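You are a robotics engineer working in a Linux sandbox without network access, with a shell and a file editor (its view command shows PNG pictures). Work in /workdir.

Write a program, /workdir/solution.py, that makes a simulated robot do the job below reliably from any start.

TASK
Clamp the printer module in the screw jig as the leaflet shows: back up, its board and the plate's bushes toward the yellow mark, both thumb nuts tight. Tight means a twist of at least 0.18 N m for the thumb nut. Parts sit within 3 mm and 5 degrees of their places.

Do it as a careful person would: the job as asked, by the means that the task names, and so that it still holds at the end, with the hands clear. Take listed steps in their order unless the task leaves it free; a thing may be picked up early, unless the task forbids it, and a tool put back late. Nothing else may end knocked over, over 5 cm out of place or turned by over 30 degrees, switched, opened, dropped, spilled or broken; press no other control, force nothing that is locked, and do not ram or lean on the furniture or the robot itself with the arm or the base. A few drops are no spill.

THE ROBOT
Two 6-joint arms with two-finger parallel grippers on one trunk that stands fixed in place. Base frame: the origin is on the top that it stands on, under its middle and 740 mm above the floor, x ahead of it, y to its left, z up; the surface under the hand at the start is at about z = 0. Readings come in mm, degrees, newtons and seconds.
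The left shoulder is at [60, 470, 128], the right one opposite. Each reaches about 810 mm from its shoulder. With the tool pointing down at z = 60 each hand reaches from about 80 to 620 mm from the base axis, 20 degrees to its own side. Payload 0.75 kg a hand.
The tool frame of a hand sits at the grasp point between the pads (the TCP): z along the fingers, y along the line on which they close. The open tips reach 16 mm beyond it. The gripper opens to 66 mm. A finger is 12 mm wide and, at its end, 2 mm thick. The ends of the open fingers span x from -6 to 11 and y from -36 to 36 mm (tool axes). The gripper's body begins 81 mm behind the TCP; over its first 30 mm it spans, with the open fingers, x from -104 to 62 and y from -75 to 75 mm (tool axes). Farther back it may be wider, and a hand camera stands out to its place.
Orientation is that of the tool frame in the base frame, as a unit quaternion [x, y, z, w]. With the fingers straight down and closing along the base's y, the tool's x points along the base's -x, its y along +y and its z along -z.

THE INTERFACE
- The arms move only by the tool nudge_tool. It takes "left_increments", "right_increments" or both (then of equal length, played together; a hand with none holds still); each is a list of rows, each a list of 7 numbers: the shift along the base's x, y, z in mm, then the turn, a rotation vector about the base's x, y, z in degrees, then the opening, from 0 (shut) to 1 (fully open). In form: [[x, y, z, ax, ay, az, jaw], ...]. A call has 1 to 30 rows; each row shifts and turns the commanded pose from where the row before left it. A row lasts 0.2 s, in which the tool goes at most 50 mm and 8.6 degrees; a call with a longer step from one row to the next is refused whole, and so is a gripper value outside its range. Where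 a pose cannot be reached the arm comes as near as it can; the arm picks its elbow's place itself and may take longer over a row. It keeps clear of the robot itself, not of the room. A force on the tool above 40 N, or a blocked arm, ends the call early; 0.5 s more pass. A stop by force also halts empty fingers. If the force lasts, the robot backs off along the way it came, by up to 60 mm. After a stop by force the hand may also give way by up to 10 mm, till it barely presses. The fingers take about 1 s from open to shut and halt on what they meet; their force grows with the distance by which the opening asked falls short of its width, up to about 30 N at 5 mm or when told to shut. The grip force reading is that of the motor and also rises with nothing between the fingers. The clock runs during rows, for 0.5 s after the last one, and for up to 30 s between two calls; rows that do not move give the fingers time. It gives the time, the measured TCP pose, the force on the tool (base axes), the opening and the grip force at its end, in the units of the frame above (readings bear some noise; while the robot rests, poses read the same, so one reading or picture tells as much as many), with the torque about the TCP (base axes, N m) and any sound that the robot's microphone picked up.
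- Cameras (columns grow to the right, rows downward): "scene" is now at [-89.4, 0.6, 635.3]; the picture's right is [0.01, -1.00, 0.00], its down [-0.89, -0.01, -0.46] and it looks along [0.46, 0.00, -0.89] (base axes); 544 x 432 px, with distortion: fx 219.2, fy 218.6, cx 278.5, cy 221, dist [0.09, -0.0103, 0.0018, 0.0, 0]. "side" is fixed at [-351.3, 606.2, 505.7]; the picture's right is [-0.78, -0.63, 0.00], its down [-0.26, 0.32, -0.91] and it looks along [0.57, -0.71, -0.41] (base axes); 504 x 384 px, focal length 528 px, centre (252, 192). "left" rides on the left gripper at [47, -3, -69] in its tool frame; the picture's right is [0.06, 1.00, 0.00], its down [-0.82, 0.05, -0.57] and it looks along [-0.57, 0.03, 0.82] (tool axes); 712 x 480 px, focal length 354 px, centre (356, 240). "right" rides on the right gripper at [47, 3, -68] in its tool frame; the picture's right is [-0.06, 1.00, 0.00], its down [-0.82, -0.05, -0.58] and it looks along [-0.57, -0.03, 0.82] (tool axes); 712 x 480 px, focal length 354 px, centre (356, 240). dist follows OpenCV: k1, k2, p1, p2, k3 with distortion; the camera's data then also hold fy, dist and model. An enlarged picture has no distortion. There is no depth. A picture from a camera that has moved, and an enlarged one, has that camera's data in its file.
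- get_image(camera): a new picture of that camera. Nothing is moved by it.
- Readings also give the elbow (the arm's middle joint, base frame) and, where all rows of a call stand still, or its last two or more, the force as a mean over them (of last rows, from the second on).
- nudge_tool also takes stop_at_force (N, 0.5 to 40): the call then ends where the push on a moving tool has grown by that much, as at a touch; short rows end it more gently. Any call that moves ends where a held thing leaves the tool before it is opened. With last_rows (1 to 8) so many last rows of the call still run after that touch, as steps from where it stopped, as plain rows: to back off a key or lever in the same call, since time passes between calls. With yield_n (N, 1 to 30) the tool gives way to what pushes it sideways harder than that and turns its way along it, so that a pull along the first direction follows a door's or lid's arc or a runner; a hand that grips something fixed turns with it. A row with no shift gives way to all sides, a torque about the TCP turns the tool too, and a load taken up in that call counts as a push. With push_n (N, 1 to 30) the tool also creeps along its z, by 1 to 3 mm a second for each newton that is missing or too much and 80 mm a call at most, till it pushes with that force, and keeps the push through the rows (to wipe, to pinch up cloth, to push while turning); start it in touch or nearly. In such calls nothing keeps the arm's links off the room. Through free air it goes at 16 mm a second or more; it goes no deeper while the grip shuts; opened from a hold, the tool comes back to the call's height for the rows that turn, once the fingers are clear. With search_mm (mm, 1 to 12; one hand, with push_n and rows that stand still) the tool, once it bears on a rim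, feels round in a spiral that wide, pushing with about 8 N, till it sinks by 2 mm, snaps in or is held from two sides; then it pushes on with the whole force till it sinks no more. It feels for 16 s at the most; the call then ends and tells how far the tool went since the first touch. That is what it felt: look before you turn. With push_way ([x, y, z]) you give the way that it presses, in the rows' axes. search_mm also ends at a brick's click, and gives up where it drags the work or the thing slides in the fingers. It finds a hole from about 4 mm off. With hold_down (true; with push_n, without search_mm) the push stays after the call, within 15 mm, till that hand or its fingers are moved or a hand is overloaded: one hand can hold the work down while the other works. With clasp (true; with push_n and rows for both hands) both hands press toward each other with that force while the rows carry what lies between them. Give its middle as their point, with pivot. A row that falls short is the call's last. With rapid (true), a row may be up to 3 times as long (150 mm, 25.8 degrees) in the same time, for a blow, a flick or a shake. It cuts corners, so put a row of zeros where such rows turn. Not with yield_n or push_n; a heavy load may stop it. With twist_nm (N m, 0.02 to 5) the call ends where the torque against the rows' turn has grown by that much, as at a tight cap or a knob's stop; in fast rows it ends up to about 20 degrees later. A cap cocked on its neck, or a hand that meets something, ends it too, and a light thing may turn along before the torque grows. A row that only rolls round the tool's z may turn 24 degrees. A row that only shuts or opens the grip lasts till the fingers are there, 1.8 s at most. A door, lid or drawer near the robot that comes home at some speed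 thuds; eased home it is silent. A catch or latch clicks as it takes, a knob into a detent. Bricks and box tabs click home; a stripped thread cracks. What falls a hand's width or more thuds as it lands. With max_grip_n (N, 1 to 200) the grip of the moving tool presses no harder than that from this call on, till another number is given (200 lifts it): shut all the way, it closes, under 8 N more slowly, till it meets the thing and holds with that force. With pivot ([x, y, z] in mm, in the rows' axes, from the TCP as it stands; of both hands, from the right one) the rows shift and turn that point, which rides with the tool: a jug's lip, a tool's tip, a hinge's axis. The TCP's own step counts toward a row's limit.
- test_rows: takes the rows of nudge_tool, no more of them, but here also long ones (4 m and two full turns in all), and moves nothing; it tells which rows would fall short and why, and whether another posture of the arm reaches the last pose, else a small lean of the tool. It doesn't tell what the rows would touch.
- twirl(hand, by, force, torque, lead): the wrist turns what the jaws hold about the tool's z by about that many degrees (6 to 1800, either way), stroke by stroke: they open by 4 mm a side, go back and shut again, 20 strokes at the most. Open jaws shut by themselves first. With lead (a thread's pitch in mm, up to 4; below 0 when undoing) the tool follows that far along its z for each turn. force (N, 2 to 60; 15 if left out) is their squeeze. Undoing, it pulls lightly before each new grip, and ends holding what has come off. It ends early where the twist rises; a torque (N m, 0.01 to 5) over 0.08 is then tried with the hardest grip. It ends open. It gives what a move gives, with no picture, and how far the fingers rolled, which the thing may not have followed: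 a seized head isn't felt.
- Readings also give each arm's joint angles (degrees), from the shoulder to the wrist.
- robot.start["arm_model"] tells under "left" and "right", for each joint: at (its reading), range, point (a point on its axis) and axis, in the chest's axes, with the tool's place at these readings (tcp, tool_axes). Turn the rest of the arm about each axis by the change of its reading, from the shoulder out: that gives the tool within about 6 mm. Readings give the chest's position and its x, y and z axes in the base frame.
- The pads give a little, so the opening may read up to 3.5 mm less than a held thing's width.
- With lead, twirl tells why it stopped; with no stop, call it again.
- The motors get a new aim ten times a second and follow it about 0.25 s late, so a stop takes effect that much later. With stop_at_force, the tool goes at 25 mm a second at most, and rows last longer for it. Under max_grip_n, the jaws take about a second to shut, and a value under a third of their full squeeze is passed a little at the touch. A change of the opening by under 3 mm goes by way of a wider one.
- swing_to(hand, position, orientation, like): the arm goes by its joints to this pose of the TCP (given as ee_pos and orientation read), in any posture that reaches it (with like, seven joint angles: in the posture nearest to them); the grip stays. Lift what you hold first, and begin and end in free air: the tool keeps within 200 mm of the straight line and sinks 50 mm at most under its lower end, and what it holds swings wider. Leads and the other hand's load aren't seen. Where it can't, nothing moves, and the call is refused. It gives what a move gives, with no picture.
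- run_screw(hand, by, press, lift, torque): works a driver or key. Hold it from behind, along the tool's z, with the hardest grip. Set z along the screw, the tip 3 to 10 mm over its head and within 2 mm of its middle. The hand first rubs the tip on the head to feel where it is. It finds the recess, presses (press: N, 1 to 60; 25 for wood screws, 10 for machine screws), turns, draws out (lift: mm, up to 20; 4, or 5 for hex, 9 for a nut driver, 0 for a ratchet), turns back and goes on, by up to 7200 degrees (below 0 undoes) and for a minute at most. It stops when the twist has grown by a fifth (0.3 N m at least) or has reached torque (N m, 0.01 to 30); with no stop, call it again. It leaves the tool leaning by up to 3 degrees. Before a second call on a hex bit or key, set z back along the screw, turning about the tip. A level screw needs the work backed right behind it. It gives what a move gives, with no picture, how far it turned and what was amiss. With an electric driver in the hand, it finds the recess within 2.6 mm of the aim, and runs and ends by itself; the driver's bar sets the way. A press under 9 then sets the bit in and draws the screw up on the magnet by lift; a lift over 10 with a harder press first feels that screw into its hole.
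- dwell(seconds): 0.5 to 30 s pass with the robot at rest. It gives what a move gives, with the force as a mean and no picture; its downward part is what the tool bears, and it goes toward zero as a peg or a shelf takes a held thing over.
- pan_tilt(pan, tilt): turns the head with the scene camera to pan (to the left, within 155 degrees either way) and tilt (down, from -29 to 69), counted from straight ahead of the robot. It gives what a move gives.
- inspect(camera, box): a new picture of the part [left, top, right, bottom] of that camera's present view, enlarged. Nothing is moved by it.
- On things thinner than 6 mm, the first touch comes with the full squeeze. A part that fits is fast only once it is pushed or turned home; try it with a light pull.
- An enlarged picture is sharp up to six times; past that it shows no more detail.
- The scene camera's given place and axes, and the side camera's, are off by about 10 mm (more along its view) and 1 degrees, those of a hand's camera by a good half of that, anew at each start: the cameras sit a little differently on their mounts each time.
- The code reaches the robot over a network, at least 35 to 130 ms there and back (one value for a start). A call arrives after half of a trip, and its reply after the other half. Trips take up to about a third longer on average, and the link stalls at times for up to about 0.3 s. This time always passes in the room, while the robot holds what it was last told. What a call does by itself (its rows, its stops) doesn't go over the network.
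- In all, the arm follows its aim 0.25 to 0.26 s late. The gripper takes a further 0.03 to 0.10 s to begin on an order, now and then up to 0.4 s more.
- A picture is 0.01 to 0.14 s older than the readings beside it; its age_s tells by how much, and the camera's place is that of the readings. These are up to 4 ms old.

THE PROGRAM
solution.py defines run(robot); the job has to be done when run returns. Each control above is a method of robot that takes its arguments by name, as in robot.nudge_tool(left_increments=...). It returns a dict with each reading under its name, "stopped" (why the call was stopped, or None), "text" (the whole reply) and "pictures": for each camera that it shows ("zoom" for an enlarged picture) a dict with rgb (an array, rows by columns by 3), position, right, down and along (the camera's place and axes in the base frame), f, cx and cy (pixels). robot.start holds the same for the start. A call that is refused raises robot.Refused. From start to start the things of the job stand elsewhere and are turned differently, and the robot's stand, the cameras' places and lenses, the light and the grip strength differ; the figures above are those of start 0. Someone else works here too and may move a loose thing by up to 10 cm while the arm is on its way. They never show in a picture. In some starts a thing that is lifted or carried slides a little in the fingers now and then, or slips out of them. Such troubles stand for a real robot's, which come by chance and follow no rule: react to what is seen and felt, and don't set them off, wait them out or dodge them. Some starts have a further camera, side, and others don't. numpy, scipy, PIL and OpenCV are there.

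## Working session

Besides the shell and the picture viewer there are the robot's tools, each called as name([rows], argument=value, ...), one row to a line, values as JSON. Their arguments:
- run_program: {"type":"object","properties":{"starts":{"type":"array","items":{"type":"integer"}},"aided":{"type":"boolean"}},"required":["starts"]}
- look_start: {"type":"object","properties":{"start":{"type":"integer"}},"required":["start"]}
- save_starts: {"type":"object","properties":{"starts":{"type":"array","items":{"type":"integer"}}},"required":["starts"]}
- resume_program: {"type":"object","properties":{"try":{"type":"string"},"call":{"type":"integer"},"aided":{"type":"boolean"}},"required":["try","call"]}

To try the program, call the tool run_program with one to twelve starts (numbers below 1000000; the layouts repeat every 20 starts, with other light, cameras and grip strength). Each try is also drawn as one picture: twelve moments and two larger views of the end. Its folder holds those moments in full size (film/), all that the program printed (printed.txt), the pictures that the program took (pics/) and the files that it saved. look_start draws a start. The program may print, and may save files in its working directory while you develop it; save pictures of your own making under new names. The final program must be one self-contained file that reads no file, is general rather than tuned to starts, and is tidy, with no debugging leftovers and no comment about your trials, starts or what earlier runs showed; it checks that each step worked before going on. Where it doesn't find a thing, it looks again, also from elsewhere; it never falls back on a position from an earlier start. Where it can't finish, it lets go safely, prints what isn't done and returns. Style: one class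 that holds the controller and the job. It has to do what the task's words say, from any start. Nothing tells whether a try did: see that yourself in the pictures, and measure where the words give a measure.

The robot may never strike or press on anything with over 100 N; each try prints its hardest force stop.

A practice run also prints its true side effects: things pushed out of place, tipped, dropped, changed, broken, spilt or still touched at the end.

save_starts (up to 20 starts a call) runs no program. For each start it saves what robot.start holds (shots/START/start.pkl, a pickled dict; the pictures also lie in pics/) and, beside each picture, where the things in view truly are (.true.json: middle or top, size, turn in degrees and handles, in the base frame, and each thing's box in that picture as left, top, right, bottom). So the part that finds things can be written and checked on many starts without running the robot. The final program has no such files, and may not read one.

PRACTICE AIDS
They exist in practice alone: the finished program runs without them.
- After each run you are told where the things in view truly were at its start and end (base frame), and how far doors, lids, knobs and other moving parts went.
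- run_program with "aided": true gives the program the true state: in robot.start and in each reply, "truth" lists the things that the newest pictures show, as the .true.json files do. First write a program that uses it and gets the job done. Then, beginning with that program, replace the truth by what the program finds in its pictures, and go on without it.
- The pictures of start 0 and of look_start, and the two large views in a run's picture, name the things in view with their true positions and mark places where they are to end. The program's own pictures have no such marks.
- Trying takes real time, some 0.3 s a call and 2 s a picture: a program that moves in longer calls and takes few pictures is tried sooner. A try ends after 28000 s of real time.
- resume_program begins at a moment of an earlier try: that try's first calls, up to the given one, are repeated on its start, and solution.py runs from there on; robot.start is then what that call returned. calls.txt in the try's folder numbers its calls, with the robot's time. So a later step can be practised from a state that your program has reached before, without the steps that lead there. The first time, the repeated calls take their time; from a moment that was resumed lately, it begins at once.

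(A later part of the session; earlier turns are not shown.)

View /workdir/w/m.png

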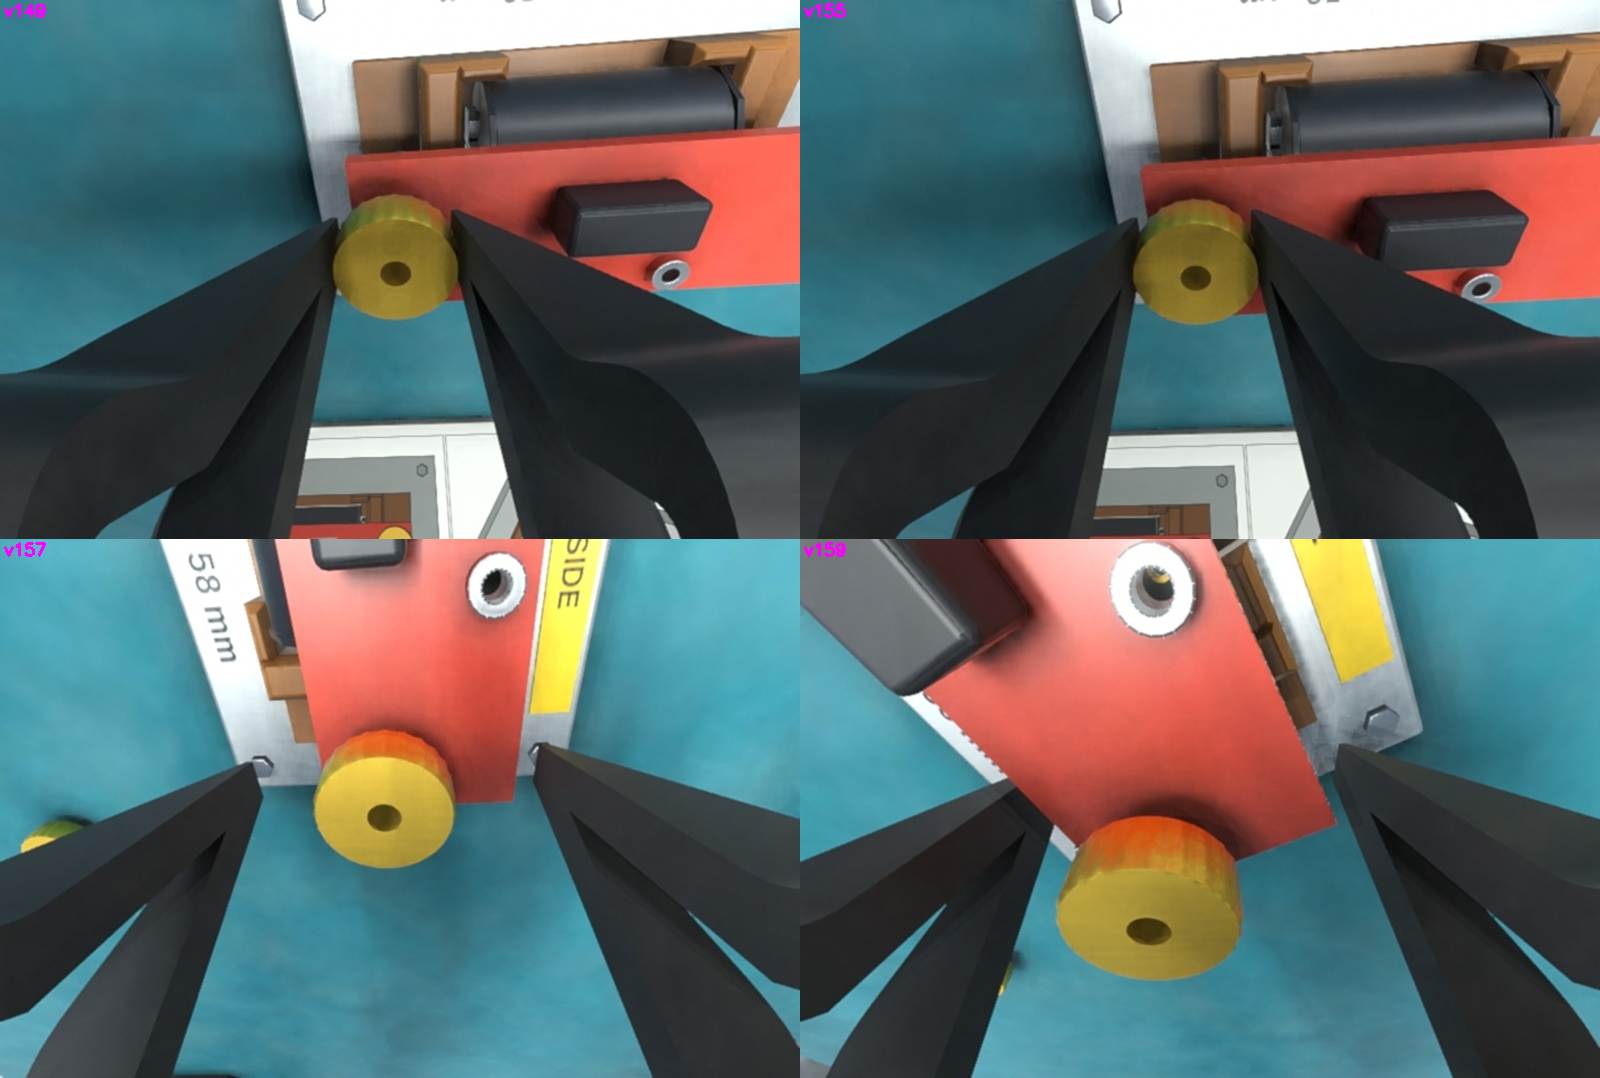

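View /workdir/runs/009_start0/film.png

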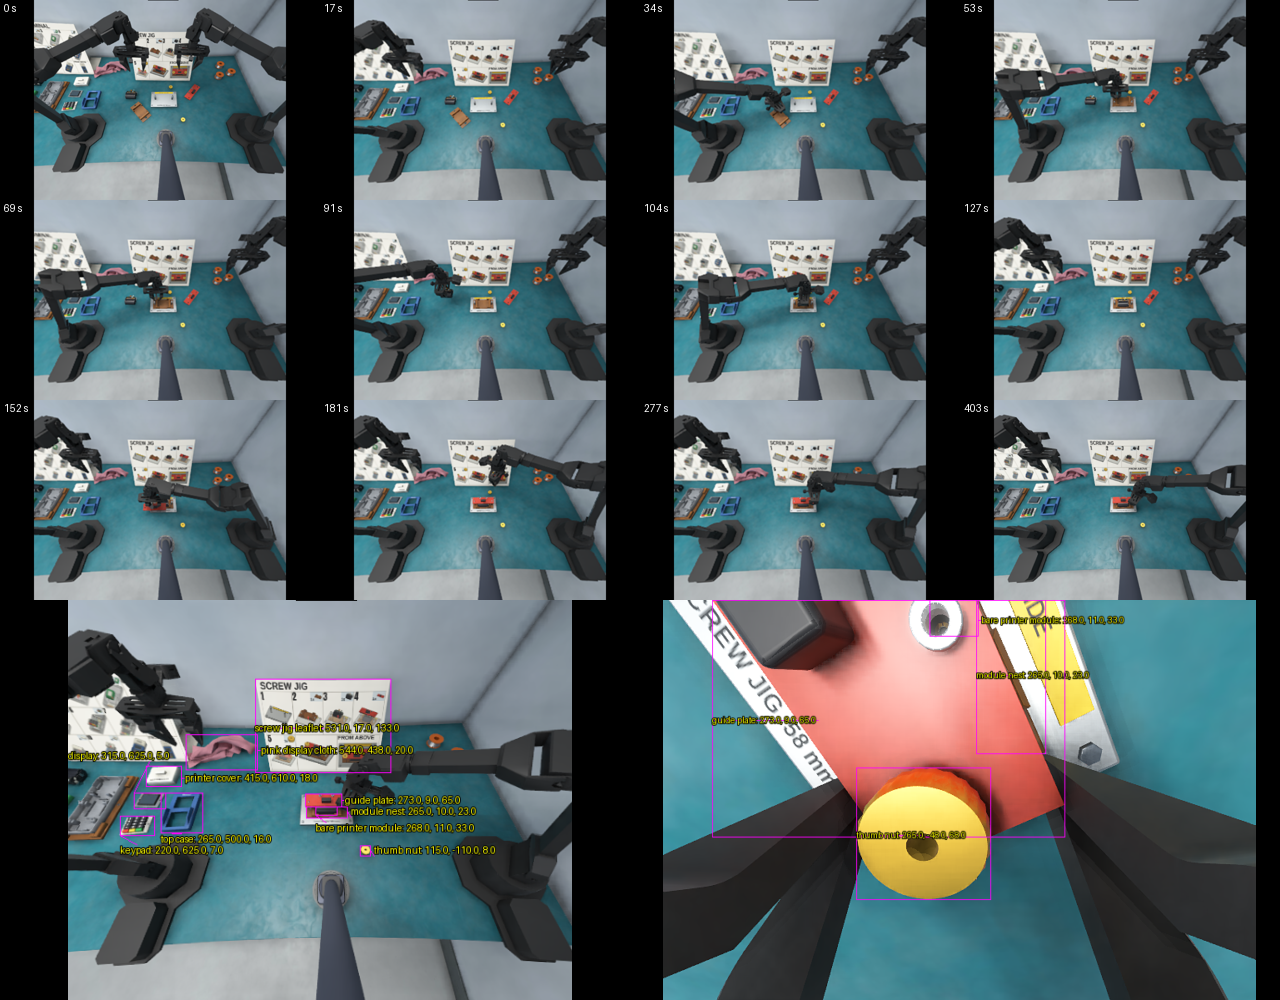

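```bash
cd /workdir; ls; wc -l src/*; cat build.sh; cat src/a_vis.py
```

```text
build.sh
final.py
pics
runs
shots
solution.py
src
start0
w
  309 src/a_vis.py
  140 src/b_things.py
  618 src/c_job.py
   18 src/x1.py
   89 src/z_dev.py
 1174 total
#!/bin/sh
cd /workdir
cat src/a_vis.py src/b_things.py src/c_job.py > final.py
if [ "$1" = final ]; then cp final.py solution.py; else cat final.py src/z_dev.py $1 > solution.py; fi
python3 -c "import solution"
"""Clamps the printer module in the screw jig: nest, module, guide plate, two thumb nuts."""
from types import SimpleNamespace

import cv2
import numpy as np
from scipy.spatial import ConvexHull
from scipy.spatial.transform import Rotation


# ---------------------------------------------------------------- poses (4 x 4, mm and radians)

def pose(shift=(0, 0, 0), turn=(0, 0, 0)):
    """A pose from a shift and a rotation vector."""
    t = np.eye(4)
    t[:3, :3] = cv2.Rodrigues(np.array(turn, float))[0]
    t[:3, 3] = shift
    return t


def level(x, y, z, yaw=0.0):
    """An upright pose, turned by yaw degrees."""
    return pose((x, y, z), (0, 0, np.radians(yaw)))


def inv(t):
    out = np.eye(4)
    out[:3, :3] = t[:3, :3].T
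    out[:3, 3] = -t[:3, :3].T @ t[:3, 3]
    return out


def twist(t):
    """The shift and the rotation vector of a pose."""
    return np.r_[t[:3, 3], Rotation.from_matrix(t[:3, :3]).as_rotvec()]


def apply(t, points):
    return np.asarray(points, float) @ t[:3, :3].T + t[:3, 3]


def adjoint(t):
    """Carries a small motion from the frame t into the frame that t is given in."""
    out = np.zeros((6, 6))
    out[:3, :3] = out[3:, 3:] = t[:3, :3]
    out[:3, 3:] = np.cross(t[:3, 3], t[:3, :3].T).T
    return out


def spread(mm, degrees):
    """A covariance of a pose from standard deviations, one or three each."""
    return np.diag(np.r_[np.broadcast_to(mm, 3), np.radians(np.broadcast_to(degrees, 3))] ** 2)


# ---------------------------------------------------------------- shapes, made of convex bodies

COLOURS = {"mat": (55, 130, 140), "steel": (185, 190, 195), "brown": (165, 112, 68), "red": (200, 65, 58),
           "yellow": (215, 185, 45), "black": (42, 44, 48), "white": (230, 232, 232), "bore": (105, 80, 15),
           "grey": (105, 110, 114), "mixed": (0, 0, 0)}
MAT, MIXED = 0, len(COLOURS) - 1


def tint(rgb):
    """Colour as warmth, greenness and lightness, which change little with the light."""
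    rgb = np.asarray(rgb, np.float32)
    r, g, b = rgb[..., 0], rgb[..., 1], rgb[..., 2]
    total = r + g + b + 45
    return np.stack([(r - b) / total, (g - (r + b) / 2) / total, 0.22 * np.log(total)], -1)


TINTS = tint(list(COLOURS.values()))


def box(colour, xs, ys, zs, bevel=0.0, holes=()):
    """A block, with a bevel round its top and upright holes (x, y, radius)."""
    rings = [(0, zs[0]), (0, zs[1] - bevel), (bevel, zs[1])]
    return colour, [(x, y, z) for b, z in rings for x in (min(xs) + b, max(xs) - b)
                    for y in (min(ys) + b, max(ys) - b)], holes


def disc(colour, x, y, radius, zs, bevel=0.0, holes=(), sides=24):
    angles = np.arange(sides) * 2 * np.pi / sides
    rings = [(radius, zs[0]), (radius, zs[1] - bevel), (radius - bevel, zs[1])]
    k = 2 / (1 + np.cos(np.pi / sides))
    return colour, [(x + k * r * np.cos(a), y + k * r * np.sin(a), z) for r, z in rings for a in angles], holes


def shape(*bodies):
    """The planes, edges and holes of convex bodies, each given as colour, corners and holes."""
    planes, first, edges, rims, holes = [], [], [], [], []
    for n, (_, corners, bores) in enumerate(bodies):
        hull = ConvexHull(np.unique(np.round(corners, 6), axis=0))
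        faces = hull.equations
        first.append(len(planes))
        planes += list(faces[np.unique(faces.round(3), axis=0, return_index=True)[1]])
        for i, (triangle, beside) in enumerate(zip(hull.simplices, hull.neighbors)):
            for k, j in enumerate(beside):
                if i < j and faces[i, :3] @ faces[j, :3] < 0.99999:
                    edges.append(np.r_[hull.points[np.delete(triangle, k)].ravel(), faces[i, :3], faces[j, :3], n])
        for x, y, radius in bores:
            holes.append((n, x, y, radius))
            for z in (hull.min_bound[2], hull.max_bound[2]):
                for a in np.arange(32) * np.pi / 16:
                    c, s = np.cos(a), np.sin(a)
                    rims.append((x + radius * c, y + radius * s, z, -s, c, 0, n, radius * np.pi / 16))
    return SimpleNamespace(planes=np.array(planes), first=np.array(first), edges=np.array(edges),
                           rims=np.reshape(rims, (-1, 8)), holes=holes,
                           colours=np.array([list(COLOURS).index(b[0]) for b in bodies]),
                           corners=np.vstack([b[1] for b in bodies]))


def cast(model, at, rays):
    """Depth and colour of what rays from the camera meet first on a shape that is at this pose."""
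    eye, rays = inv(at)[:3, 3], (rays @ at[:3, :3]).astype(np.float32)
    slope = rays @ model.planes[:, :3].T.astype(np.float32)
    slope[np.abs(slope) < 1e-9] = 1e-9
    reach = -(model.planes[:, :3] @ eye + model.planes[:, 3]).astype(np.float32) / slope
    enter = np.maximum.reduceat(np.where(slope < 0, reach, -1e6), model.first, 1)
    leave = np.minimum.reduceat(np.where(slope > 0, reach, 1e6), model.first, 1)
    hit = (enter < leave) & (enter > 0)
    for n, x, y, radius in model.holes:
        within = [np.hypot(*(eye[:2] - (x, y) + rays[:, :2] * t[:, n, None]).T) < radius for t in (enter, leave)]
        hit[:, n] &= ~(within[0] & within[1])
    depth = np.where(hit, enter, np.inf)
    return depth.min(1), model.colours[depth.argmin(1)]


# ---------------------------------------------------------------- pictures

def prepare(picture):
    """A picture without distortion, with its tints and the camera's pose as given."""
    rgb, f, centre = np.asarray(picture["rgb"]), picture["f"], np.array([picture["cx"], picture["cy"]], float)
    if picture.get("dist") is not None:
        lens = np.array([[f, 0, centre[0] - 0.5], [0, picture.get("fy", f), centre[1] - 0.5], [0, 0, 1]])
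        ideal = lens.copy()
        ideal[1, 1] = f
        rgb = cv2.undistort(rgb, lens, np.array(picture["dist"], float), None, ideal)
    given = np.eye(4)
    given[:3, :3] = Rotation.from_matrix(np.c_[picture["right"], picture["down"], picture["along"]]).as_matrix()
    given[:3, 3] = picture["position"]
    smooth = cv2.GaussianBlur(rgb.astype(np.float32), (0, 0), 0.6)
    return SimpleNamespace(rgb=smooth, tints=tint(smooth), f=f, centre=centre - 0.5, given=given,
                           size=np.array(rgb.shape[1::-1]))


def project(view, points):
    return view.centre + view.f * points[..., :2] / np.maximum(points[..., 2:], 1.0)


def rays_of(view, pixels):
    return np.c_[(pixels - view.centre) / view.f, np.ones(len(pixels))]


def sample(image, pixels):
    pixels = pixels.astype(np.float32)
    return cv2.remap(image, pixels[..., 0], pixels[..., 1], cv2.INTER_LINEAR, borderMode=cv2.BORDER_REPLICATE)


def outline(view, model, at, others=(), step=4.0):
    """Points of a shape, in its own frame, where the view must show a border between two colours."""
    eye = inv(at)[:3, 3]
    e = model.edges
    e = e[np.sum((e[:, :3] - eye) * e[:, 6:9], 1) * np.sum((e[:, :3] - eye) * e[:, 9:12], 1) < 0]
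    run = e[:, 3:6] - e[:, :3]
    length = np.linalg.norm(run, axis=1)
    pitch = step * max(apply(at, model.corners)[:, 2].mean(), 40) / view.f
    marks = np.arange(pitch / 2, length.sum(), pitch)
    k = np.searchsorted(np.cumsum(length), marks)
    rims = model.rims[::max(1, int(pitch / model.rims[0, 7]))] if len(model.rims) else model.rims
    points = np.r_[e[k, 3:6] - run[k] * ((np.cumsum(length)[k] - marks) / length[k])[:, None], rims[:, :3]]
    along = np.r_[run[k] / length[k, None], rims[:, 3:6]]
    own = model.colours[np.r_[e[k, 12], rims[:, 6]].astype(int)]

    seen = apply(at, points)
    pixels = project(view, seen)
    keep = (seen[:, 2] > 15) & np.all((pixels > 4) & (pixels < view.size - 5), 1) & (own != MIXED)
    points, along, own, seen, pixels = points[keep], along[keep], own[keep], seen[keep], pixels[keep]
    normals = (project(view, apply(at, points + 0.05 * along)) - pixels)[:, ::-1] * (1, -1)
    normals /= np.linalg.norm(normals, axis=1)[:, None] + 1e-12

    rays = rays_of(view, (pixels[:, None] + normals[:, None] * np.c_[[-2.5, -0.4, 0.4, 2.5]]).reshape(-1, 2))
    depth, colour = cast(model, at, rays)
    mine = np.isfinite(depth)
    for other, there in others:
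        d, c = cast(other, there, rays)
        mine &= d >= depth
        colour, depth = np.where(d < depth, c, colour), np.minimum(d, depth)
    colour = np.where(np.isfinite(depth), colour, MAT).reshape(-1, 4)
    depth, mine = depth.reshape(-1, 4), mine.reshape(-1, 4)
    flip = colour[:, 1] != own
    for table in (colour, depth, mine):
        table[flip] = table[flip, ::-1]
    normals[flip] *= -1
    keep = ((colour[:, 0] == own) & (colour[:, 1] == own) & mine[:, 1] & (colour[:, 2] == colour[:, 3])
            & (colour[:, 2] != own) & (colour[:, 2] != MIXED) & (depth[:, 2] > seen[:, 2] - 2)
            & (depth[:, 1] > seen[:, 2] - 8))
    change = TINTS[colour[keep, 2]] - TINTS[own[keep]]
    return SimpleNamespace(points=points[keep], normals=normals[keep], inside=own[keep], outside=colour[keep, 2],
                           change=change / np.sum(change ** 2, 1)[:, None])


def borders(view, line, at, reach):
    """Where the picture shows each point's border, within reach pixels, and whether it shows one."""
    pixels = project(view, apply(at, line.points))
    half = int(2 * reach) + 8
    offsets = np.arange(-half, half + 1) / 2
    spots = pixels[:, None] + line.normals[:, None] * offsets[:, None]
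    sideways = line.normals[:, None, ::-1] * (1, -1)
    rgb = sum(sample(view.rgb, spots + k * sideways) for k in (-1, 0, 1)) / 3
    profile = np.sum(tint(rgb) * line.change[:, None], 2)
    rise = profile[:, 8:] - profile[:, :-8]
    sharp = np.linalg.norm(rgb[:, 2:] - rgb[:, :-2], axis=2)
    before, peak, after = sharp[:, 2:-4], sharp[:, 3:-3], sharp[:, 4:-2]
    offsets = offsets[4:-4]
    score = np.clip(rise, 0, 0.7) * np.sqrt(peak) * np.exp(-0.5 * (offsets / reach) ** 2)
    score *= (peak >= before) & (peak > after) & (rise > 0.15) & (peak > 4)
    rows, best = np.arange(len(pixels)), score.argmax(1)
    a, b, c = before[rows, best], peak[rows, best], after[rows, best]
    shift = offsets[best] + 0.25 * (a - c) / np.minimum(a - 2 * b + c, -1e-6)
    found = score[rows, best] > 0
    return pixels + line.normals * np.where(found, shift, 0)[:, None], found


def fit(view, model, guess, doubt, others=(), reach=12, start=None):
    """The pose of a shape in the camera's frame that fits the picture's borders, with its information.

    doubt is the covariance of guess in the shape's frame; others are shapes and poses that may hide it."""
    at, prior = guess if start is None else start, np.linalg.inv(doubt)
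    result = SimpleNamespace(at=at, support=0.0, count=0)
    for span in [r for r in (24, 12, 6) if r <= reach] + [4, 2.5]:
        line = outline(view, model, at, others, step=6.0 if span > 4 else 4.0)
        if len(line.points) < 8:
            return result
        target, found = borders(view, line, at, span)
        for scale in (span / 2, span / 3, span / 5, span / 6):
            seen = apply(at, line.points)
            miss = np.sum((target - project(view, seen)) * line.normals, 1)
            pull = np.c_[line.normals, -np.sum(line.normals * seen[:, :2], 1) / seen[:, 2]]
            pull = pull * (view.f / seen[:, 2:]) @ at[:3, :3]
            slope = np.c_[pull, np.cross(line.points, pull)]
            weight = found / (1 + (miss / scale) ** 2) ** 2 / (3 * scale) ** 2
            info = slope.T * weight @ slope
            step = np.linalg.solve(info + prior, slope.T @ (weight * miss) - prior @ twist(inv(guess) @ at))
            at = at @ pose(step[:3], step[3:])
    good = found & (np.abs(miss) < 1.5)
    share, worth = np.minimum(1, 30 / np.bincount(line.inside)[line.inside]), min(1, 80 / len(good))
    return SimpleNamespace(at=at, info=worth * info, pull=worth * (info + prior) @ twist(inv(guess) @ at),
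                           support=np.average(good, weights=share), count=int(good.sum()), line=line, miss=miss, found=found)


def rough(view, model, guess, doubt, others=()):
    """The pose, among many drawn from the doubt about guess, that brings the outline nearest to its borders."""
    chance, best, cloud = np.random.default_rng(0), np.zeros(6), 2 * doubt
    for _ in range(4):
        line = outline(view, model, guess @ pose(best[:3], best[3:]), others, step=9.0)
        if len(line.points) < 8:
            break
        draws = np.r_[[best], chance.multivariate_normal(best, cloud, 700)]
        moved = line.points @ Rotation.from_rotvec(draws[:, 3:]).as_matrix().transpose(0, 2, 1) + draws[:, None, :3]
        pixels = project(view, apply(guess, moved))
        scatter = np.median(np.linalg.norm(pixels - pixels[0], axis=2))
        if scatter < 3:
            break
        gap = np.clip(scatter / 4, 2, 14)
        blurred = cv2.GaussianBlur(view.tints, (0, 0), gap / 2)
        rise = sample(blurred, pixels + gap * line.normals) - sample(blurred, pixels - gap * line.normals)
        order = np.argsort(-np.clip(np.sum(rise * line.change, 2), -0.3, 0.8).mean(1))
        best, cloud = draws[order[0]], np.cov(draws[order[:25]].T) + 0.03 * cloud
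    return guess @ pose(best[:3], best[3:])


GRID = 3.0
TABLE = np.stack(np.meshgrid(np.arange(-60, 660, GRID), np.arange(-600, 600, GRID), indexing="ij"), -1)


def colour_masks(view, camera):
    """For each colour, the points of the table's grid where the view shows it."""
    seen = apply(inv(camera), np.dstack([TABLE, np.full(TABLE.shape[:2], 10.0)]))
    pixels = project(view, seen)
    shown = (seen[..., 2] > 20) & np.all((pixels > 0) & (pixels < view.size - 1), 2)
    hue, strength, light = cv2.split(cv2.cvtColor(sample(view.rgb, pixels), cv2.COLOR_RGB2HSV))
    mat = shown & (hue > 150) & (hue < 215) & (strength > 0.12)
    usual = np.median(light[mat]) if mat.any() else 128
    masks = {"mat": mat & ((strength > 0.4) | (light > 0.9 * usual)),
             "pale": (strength < 0.25) & (light > 0.9 * usual),
             "dark": (strength < 0.45) & (light < 0.9 * usual),
             "red": ((hue > 340) | (hue < 14)) & (strength > 0.3),
             "brown": (hue > 14) & (hue < 42) & (strength > 0.2),
             "yellow": (hue > 42) & (hue < 90) & (strength > 0.2) & (light > 0.6 * usual)}
    return {colour: (mask & shown).astype(np.float32) for colour, mask in masks.items()}


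def patches(masks, colour, size, front=False):
    """Middles and turns of patches of this colour and size with mat round them, or in front, the likeliest first."""
    apart = (masks["mat"] + 1 - masks[colour]) / 2
    half = int(np.hypot(*size) / 2 / GRID) + 7
    offsets = GRID * np.dstack(np.mgrid[-half:half + 1, -half:half + 1])
    turns, scores = np.arange(-30, 31, 2) if front else np.arange(-90, 90, 6) if size[0] != size[1] else [0], []
    for turn in turns:
        local = offsets @ level(0, 0, 0, turn)[:2, :2]
        beyond = np.max(np.abs(local) - np.array(size) / 2, 2)
        core, ring = beyond < 0, (beyond > 7) & (beyond < 19) & ((local[..., 0] < -size[0] / 2) | (not front))
        scores.append(cv2.filter2D(masks[colour], -1, core / core.sum(), borderType=cv2.BORDER_CONSTANT)
                      * cv2.filter2D(apart, -1, ring / ring.sum(), borderType=cv2.BORDER_CONSTANT) ** 2)
    score, found = np.max(scores, 0), []
    while len(found) < 4 and score.max() > 0.25:
        cell = np.unravel_index(score.argmax(), score.shape)
        found.append((*TABLE[cell], turns[np.argmax([s[cell] for s in scores])], score.max()))
        score[np.linalg.norm(TABLE - TABLE[cell], axis=2) < size[0]] = 0
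    return found
```

```bash
cd /workdir; cat src/b_things.py
```

```text
# ---------------------------------------------------------------- the things (z up from the foot, y toward the mark)

SIDES = (-1, 1)
STUD, BED, POST_TOP, STUD_TOP = 58.0, 12.0, 49.5, 62.0

JIG = shape(
    box("steel", (-89.4, 89.4), (-59.45, 59.45), (11.3, 11.5)),
    box("yellow", (-65.1, 65.1), (44.4, 57.5), (12.7, 12.8)),
    box("mixed", (-65.1, 65.1), (57.5, 60), (11, 12.8)),
    *[("grey", [(80 * s + 4.5 * np.sin(a), 50 * r + 4.5 * np.cos(a), z) for a in np.arange(6) * np.pi / 3
                for z in (BED, 14.3)], ()) for s in SIDES for r in SIDES],
    *[disc("grey", STUD * s, 0, 6.05, (BED, 44)) for s in SIDES],
    *[disc("mixed", STUD * s, 0, radius, zs, sides=12) for s in SIDES
      for radius, zs in ((6.05, (44, POST_TOP)), (3, (POST_TOP, STUD_TOP)))])

NEST = shape(
    box("brown", (-70, 70), (-34.85, 34.85), (0, 4.5), holes=[(STUD * s, 0, 6.9) for s in SIDES]),
    *[box("brown", (37.5 * s, 49.8 * s), (-34.85, 34.85), (4.5, 20.3), 1.7) for s in SIDES],
    *[box("brown", (24 * s, 39.5 * s), (31.2 * r, 34.85 * r), (4.5, 20.3), 1.5) for s in SIDES for r in SIDES])

DRUM = [(-4.8 + 22 * np.cos(a), 11.1 + 22 * np.sin(a)) for a in np.radians(np.arange(50, 191, 10))]
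CHEEK = [(-27.4, 15), (-22.7, 25.4), (-12.9, 32.2), (9, 32), (14, 25), (14, 12), (-27.4, 12)]
MODULE = shape(
    ("black", [(x, y, z) for x in (-30.4, 30.9) for y, z in DRUM + [(10, 7)]], ()),
    *[("black", [(x, y, z) for x in xs for y, z in CHEEK], ()) for xs in ((-32.4, -30.4), (30.9, 32.9))],
    box("black", (-28, 28), (16, 29.4), (20, 24.8)),
    *[disc("yellow", 21 * s, 22.5, 2.2, (24.9, 25), sides=16) for s in SIDES],
    box("white", (8.1, 14), (19.3, 25.9), (27.2, 27.4)),
    box("white", (-13.4, -10), (20, 22.1), (25.8, 26)),
    *[box("mixed", *sizes) for sizes in (
        ((-32, 32.5), (-26, 14), (0, 8)), ((-36.5, -32.9), (-21, 14), (0, 26)), ((33.4, 36.5), (-24, 14), (0, 20)),
        ((-36, 36), (8, 16), (0, 27)), ((-35.5, 35.5), (16, 29), (0, 19)), ((-35.5, -28.5), (16, 28), (0, 26)),
        ((28.5, 35.5), (16, 28), (0, 26)), ((-9, 4), (29, 34), (15, 34)), ((11, 22), (29, 35), (15, 35)))])

PLATE = shape(
    box("red", (-70, 70), (-16, 31), (0, 6.1), holes=[(STUD * s, 0, 3.5) for s in SIDES]),
    box("black", (-15.6, 15.6), (-6.6, 6.6), (6.1, 22), 1.2),
    *[disc("steel", 21 * s, 22.55, 4.85, (6.1, 10)) for s in SIDES])

NUT = shape(disc("yellow", 0, 0, 13.9, (5.5, 16), 0.3, sides=32), disc("bore", 0, 0, 3, (16, 16.1)),
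            disc("mixed", 0, 0, 7, (0, 5.5), sides=12))

LEAFLET = shape(("white", [(x, y, z) for x, z in ((-10, 0), (115, 270), (190, 0)) for y in (-220, 220)], ()))
ROBOT = shape(("black", [(x - 0.15 * z, y, z) for x, y, z in disc("black", 0, 0, 48, (0, 600), sides=12)[1]], ()),
              *[disc("black", 60, 470 * s, 105, (0, 130), sides=12) for s in SIDES])

DOWN = pose(turn=(0, np.pi, 0))
TIP = np.array([3.4, 0, 16])


def fingers(width):
    """The fingers in the tool's frame at this opening."""
    wedge = ([(x, y, 16) for x in (-1.5, 8.4) for y in (-0.1, 1.67)]
             + [(x, y, -30) for x in (-18.2, 17.4) for y in (4.55, 22.4)])
    root = [(x, y, -24) for x in (-17, 17) for y in (3, 21)] + [(x, y, -55) for x in (-28, 30) for y in (6, 34)]
    return shape(*[(colour, [(x, s * (width / 2 + y), z) for x, y, z in corners], ())
                   for s in SIDES for colour, corners in (("black", wedge), ("mixed", root))])


def hand_points(width):
    """Points on the outside of the hand, in the tool's frame, at this opening."""
    tips = [(TIP[0] + x * (5 + 0.28 * up) - 0.08 * up, s * (width / 2 + y), 16 - up) for up in range(0, 71, 7)
            for x in (-1, 0, 1) for y in (0.1 * up, 1.7 + 0.45 * up) for s in SIDES]
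    body = [(x, y, z) for x in (-104, -60, -20, 20, 62) for y in (-75, -35, 0, 35, 75) for z in (-81, -135)
            if abs(y) < 40 or abs(x) < 30]
    return np.array(tips + body + [(60, 0, -55), (0, 0, -240)])


def gap_to(model, points):
    """About how far the nearest of these points, in a shape's frame, is from it."""
    return np.maximum.reduceat(points @ model.planes[:, :3].T + model.planes[:, 3], model.first, 1).min()


def grasps(tips, turns, leans):
    """Poses of the tool on a thing, each with its cost: tips at a point, turned, leaning about the closing line."""
    return [(level(*tip, turn) @ DOWN @ pose(turn=(0, np.radians(lean), 0)) @ pose(-TIP), abs(lean) / 10)
            for tip in tips for turn in turns for lean in leans]


# colour and size: its patch in a picture from above; turns: the ways it may lie on that patch;
# width and opening: of the fingers on it and on the way to it; entry: how far above its place it first may touch;
# grasps: for putting it in place; lifts: further ones, for only moving it.
KINDS = {
    "jig": SimpleNamespace(model=JIG, colour="pale", size=(180, 120), turns=(0, 180)),
    "nest": SimpleNamespace(
        model=NEST, colour="brown", size=(140, 70), turns=(0,), width=11.5, opening=32, entry=POST_TOP - BED,
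        grasps=grasps([(43.7 * s, 19.5 * r, 9) for s in SIDES for r in SIDES], (90, -90), (0, 12, -12)), lifts=[],
        places=[level(0, 0, BED), level(0, 0, BED, 180)]),
    "module": SimpleNamespace(
        model=MODULE, colour="dark", size=(64, 64), turns=range(0, 360, 30), width=58.5, opening=66, entry=16,
        grasps=grasps([(0, 2.3, 9)], (0, 180), (0, 10, -10, 20, -20, 28, -28)), lifts=[],
        places=[level(0, -0.5, BED + 4.5)]),
    "plate": SimpleNamespace(
        model=PLATE, colour="red", size=(140, 47), turns=(0, 180), width=30.5, opening=52, entry=STUD_TOP - POST_TOP,
        grasps=grasps([(0, 0, 10)], (90, -90), (0, 10, -10, 20, -20)), lifts=[],
        places=[level(0, 0, POST_TOP)]),
    "nut": SimpleNamespace(
        model=NUT, colour="yellow", size=(26, 26), turns=(0,), width=27, opening=48, entry=STUD_TOP - POST_TOP - 6,
        grasps=[(level(0, 0, 20, turn) @ DOWN, 0) for turn in range(0, 360, 30)],
        lifts=grasps([(0, 0, 6)], range(0, 360, 30), (15, -15, 28, -28)),
        places=[level(STUD * s, 0, POST_TOP + 6) for s in SIDES]),
}


# ---------------------------------------------------------------- the arm's joints

JOINTS = [0, 1, 3, 4, 5, 6]


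def chain(arm, angles):
    """The tool's pose at these joint angles, and how it moves in its own frame with each joint."""
    at, slope = np.eye(4), np.zeros((6, 6))
    for j, (point, axis) in enumerate(zip(arm.points, arm.axes)):
        slope[:3, j], slope[3:, j] = at[:3, :3] @ point + at[:3, 3], at[:3, :3] @ axis
        turn = pose(turn=axis * (angles[j] - arm.rest[j]))
        turn[:3, 3] = point - turn[:3, :3] @ point
        at = at @ turn
    at = at @ arm.tool
    slope[:3] = np.cross(slope[3:].T, at[:3, 3] - slope[:3].T).T
    return at, np.r_[at[:3, :3].T @ slope[:3], at[:3, :3].T @ slope[3:]]


def solve(arm, target, angles):
    """Joint angles near these that bring the tool to the target, or None if there are none."""
    for _ in range(25):
        at, slope = chain(arm, angles)
        miss = twist(inv(at) @ target)
        if np.abs(miss).max() < 1e-5:
            return (angles + np.pi) % (2 * np.pi) - np.pi
        step = np.linalg.lstsq(slope, miss, rcond=None)[0]
        angles = angles + step / max(1, np.abs(step[:5]).max() / 0.4)
        angles[2] = max(angles[2], 0.25)
    return None


def raised(at, up, across=(0, 0)):
    """A pose after a shift along the base's axes."""
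    return pose((*across, up)) @ at
```

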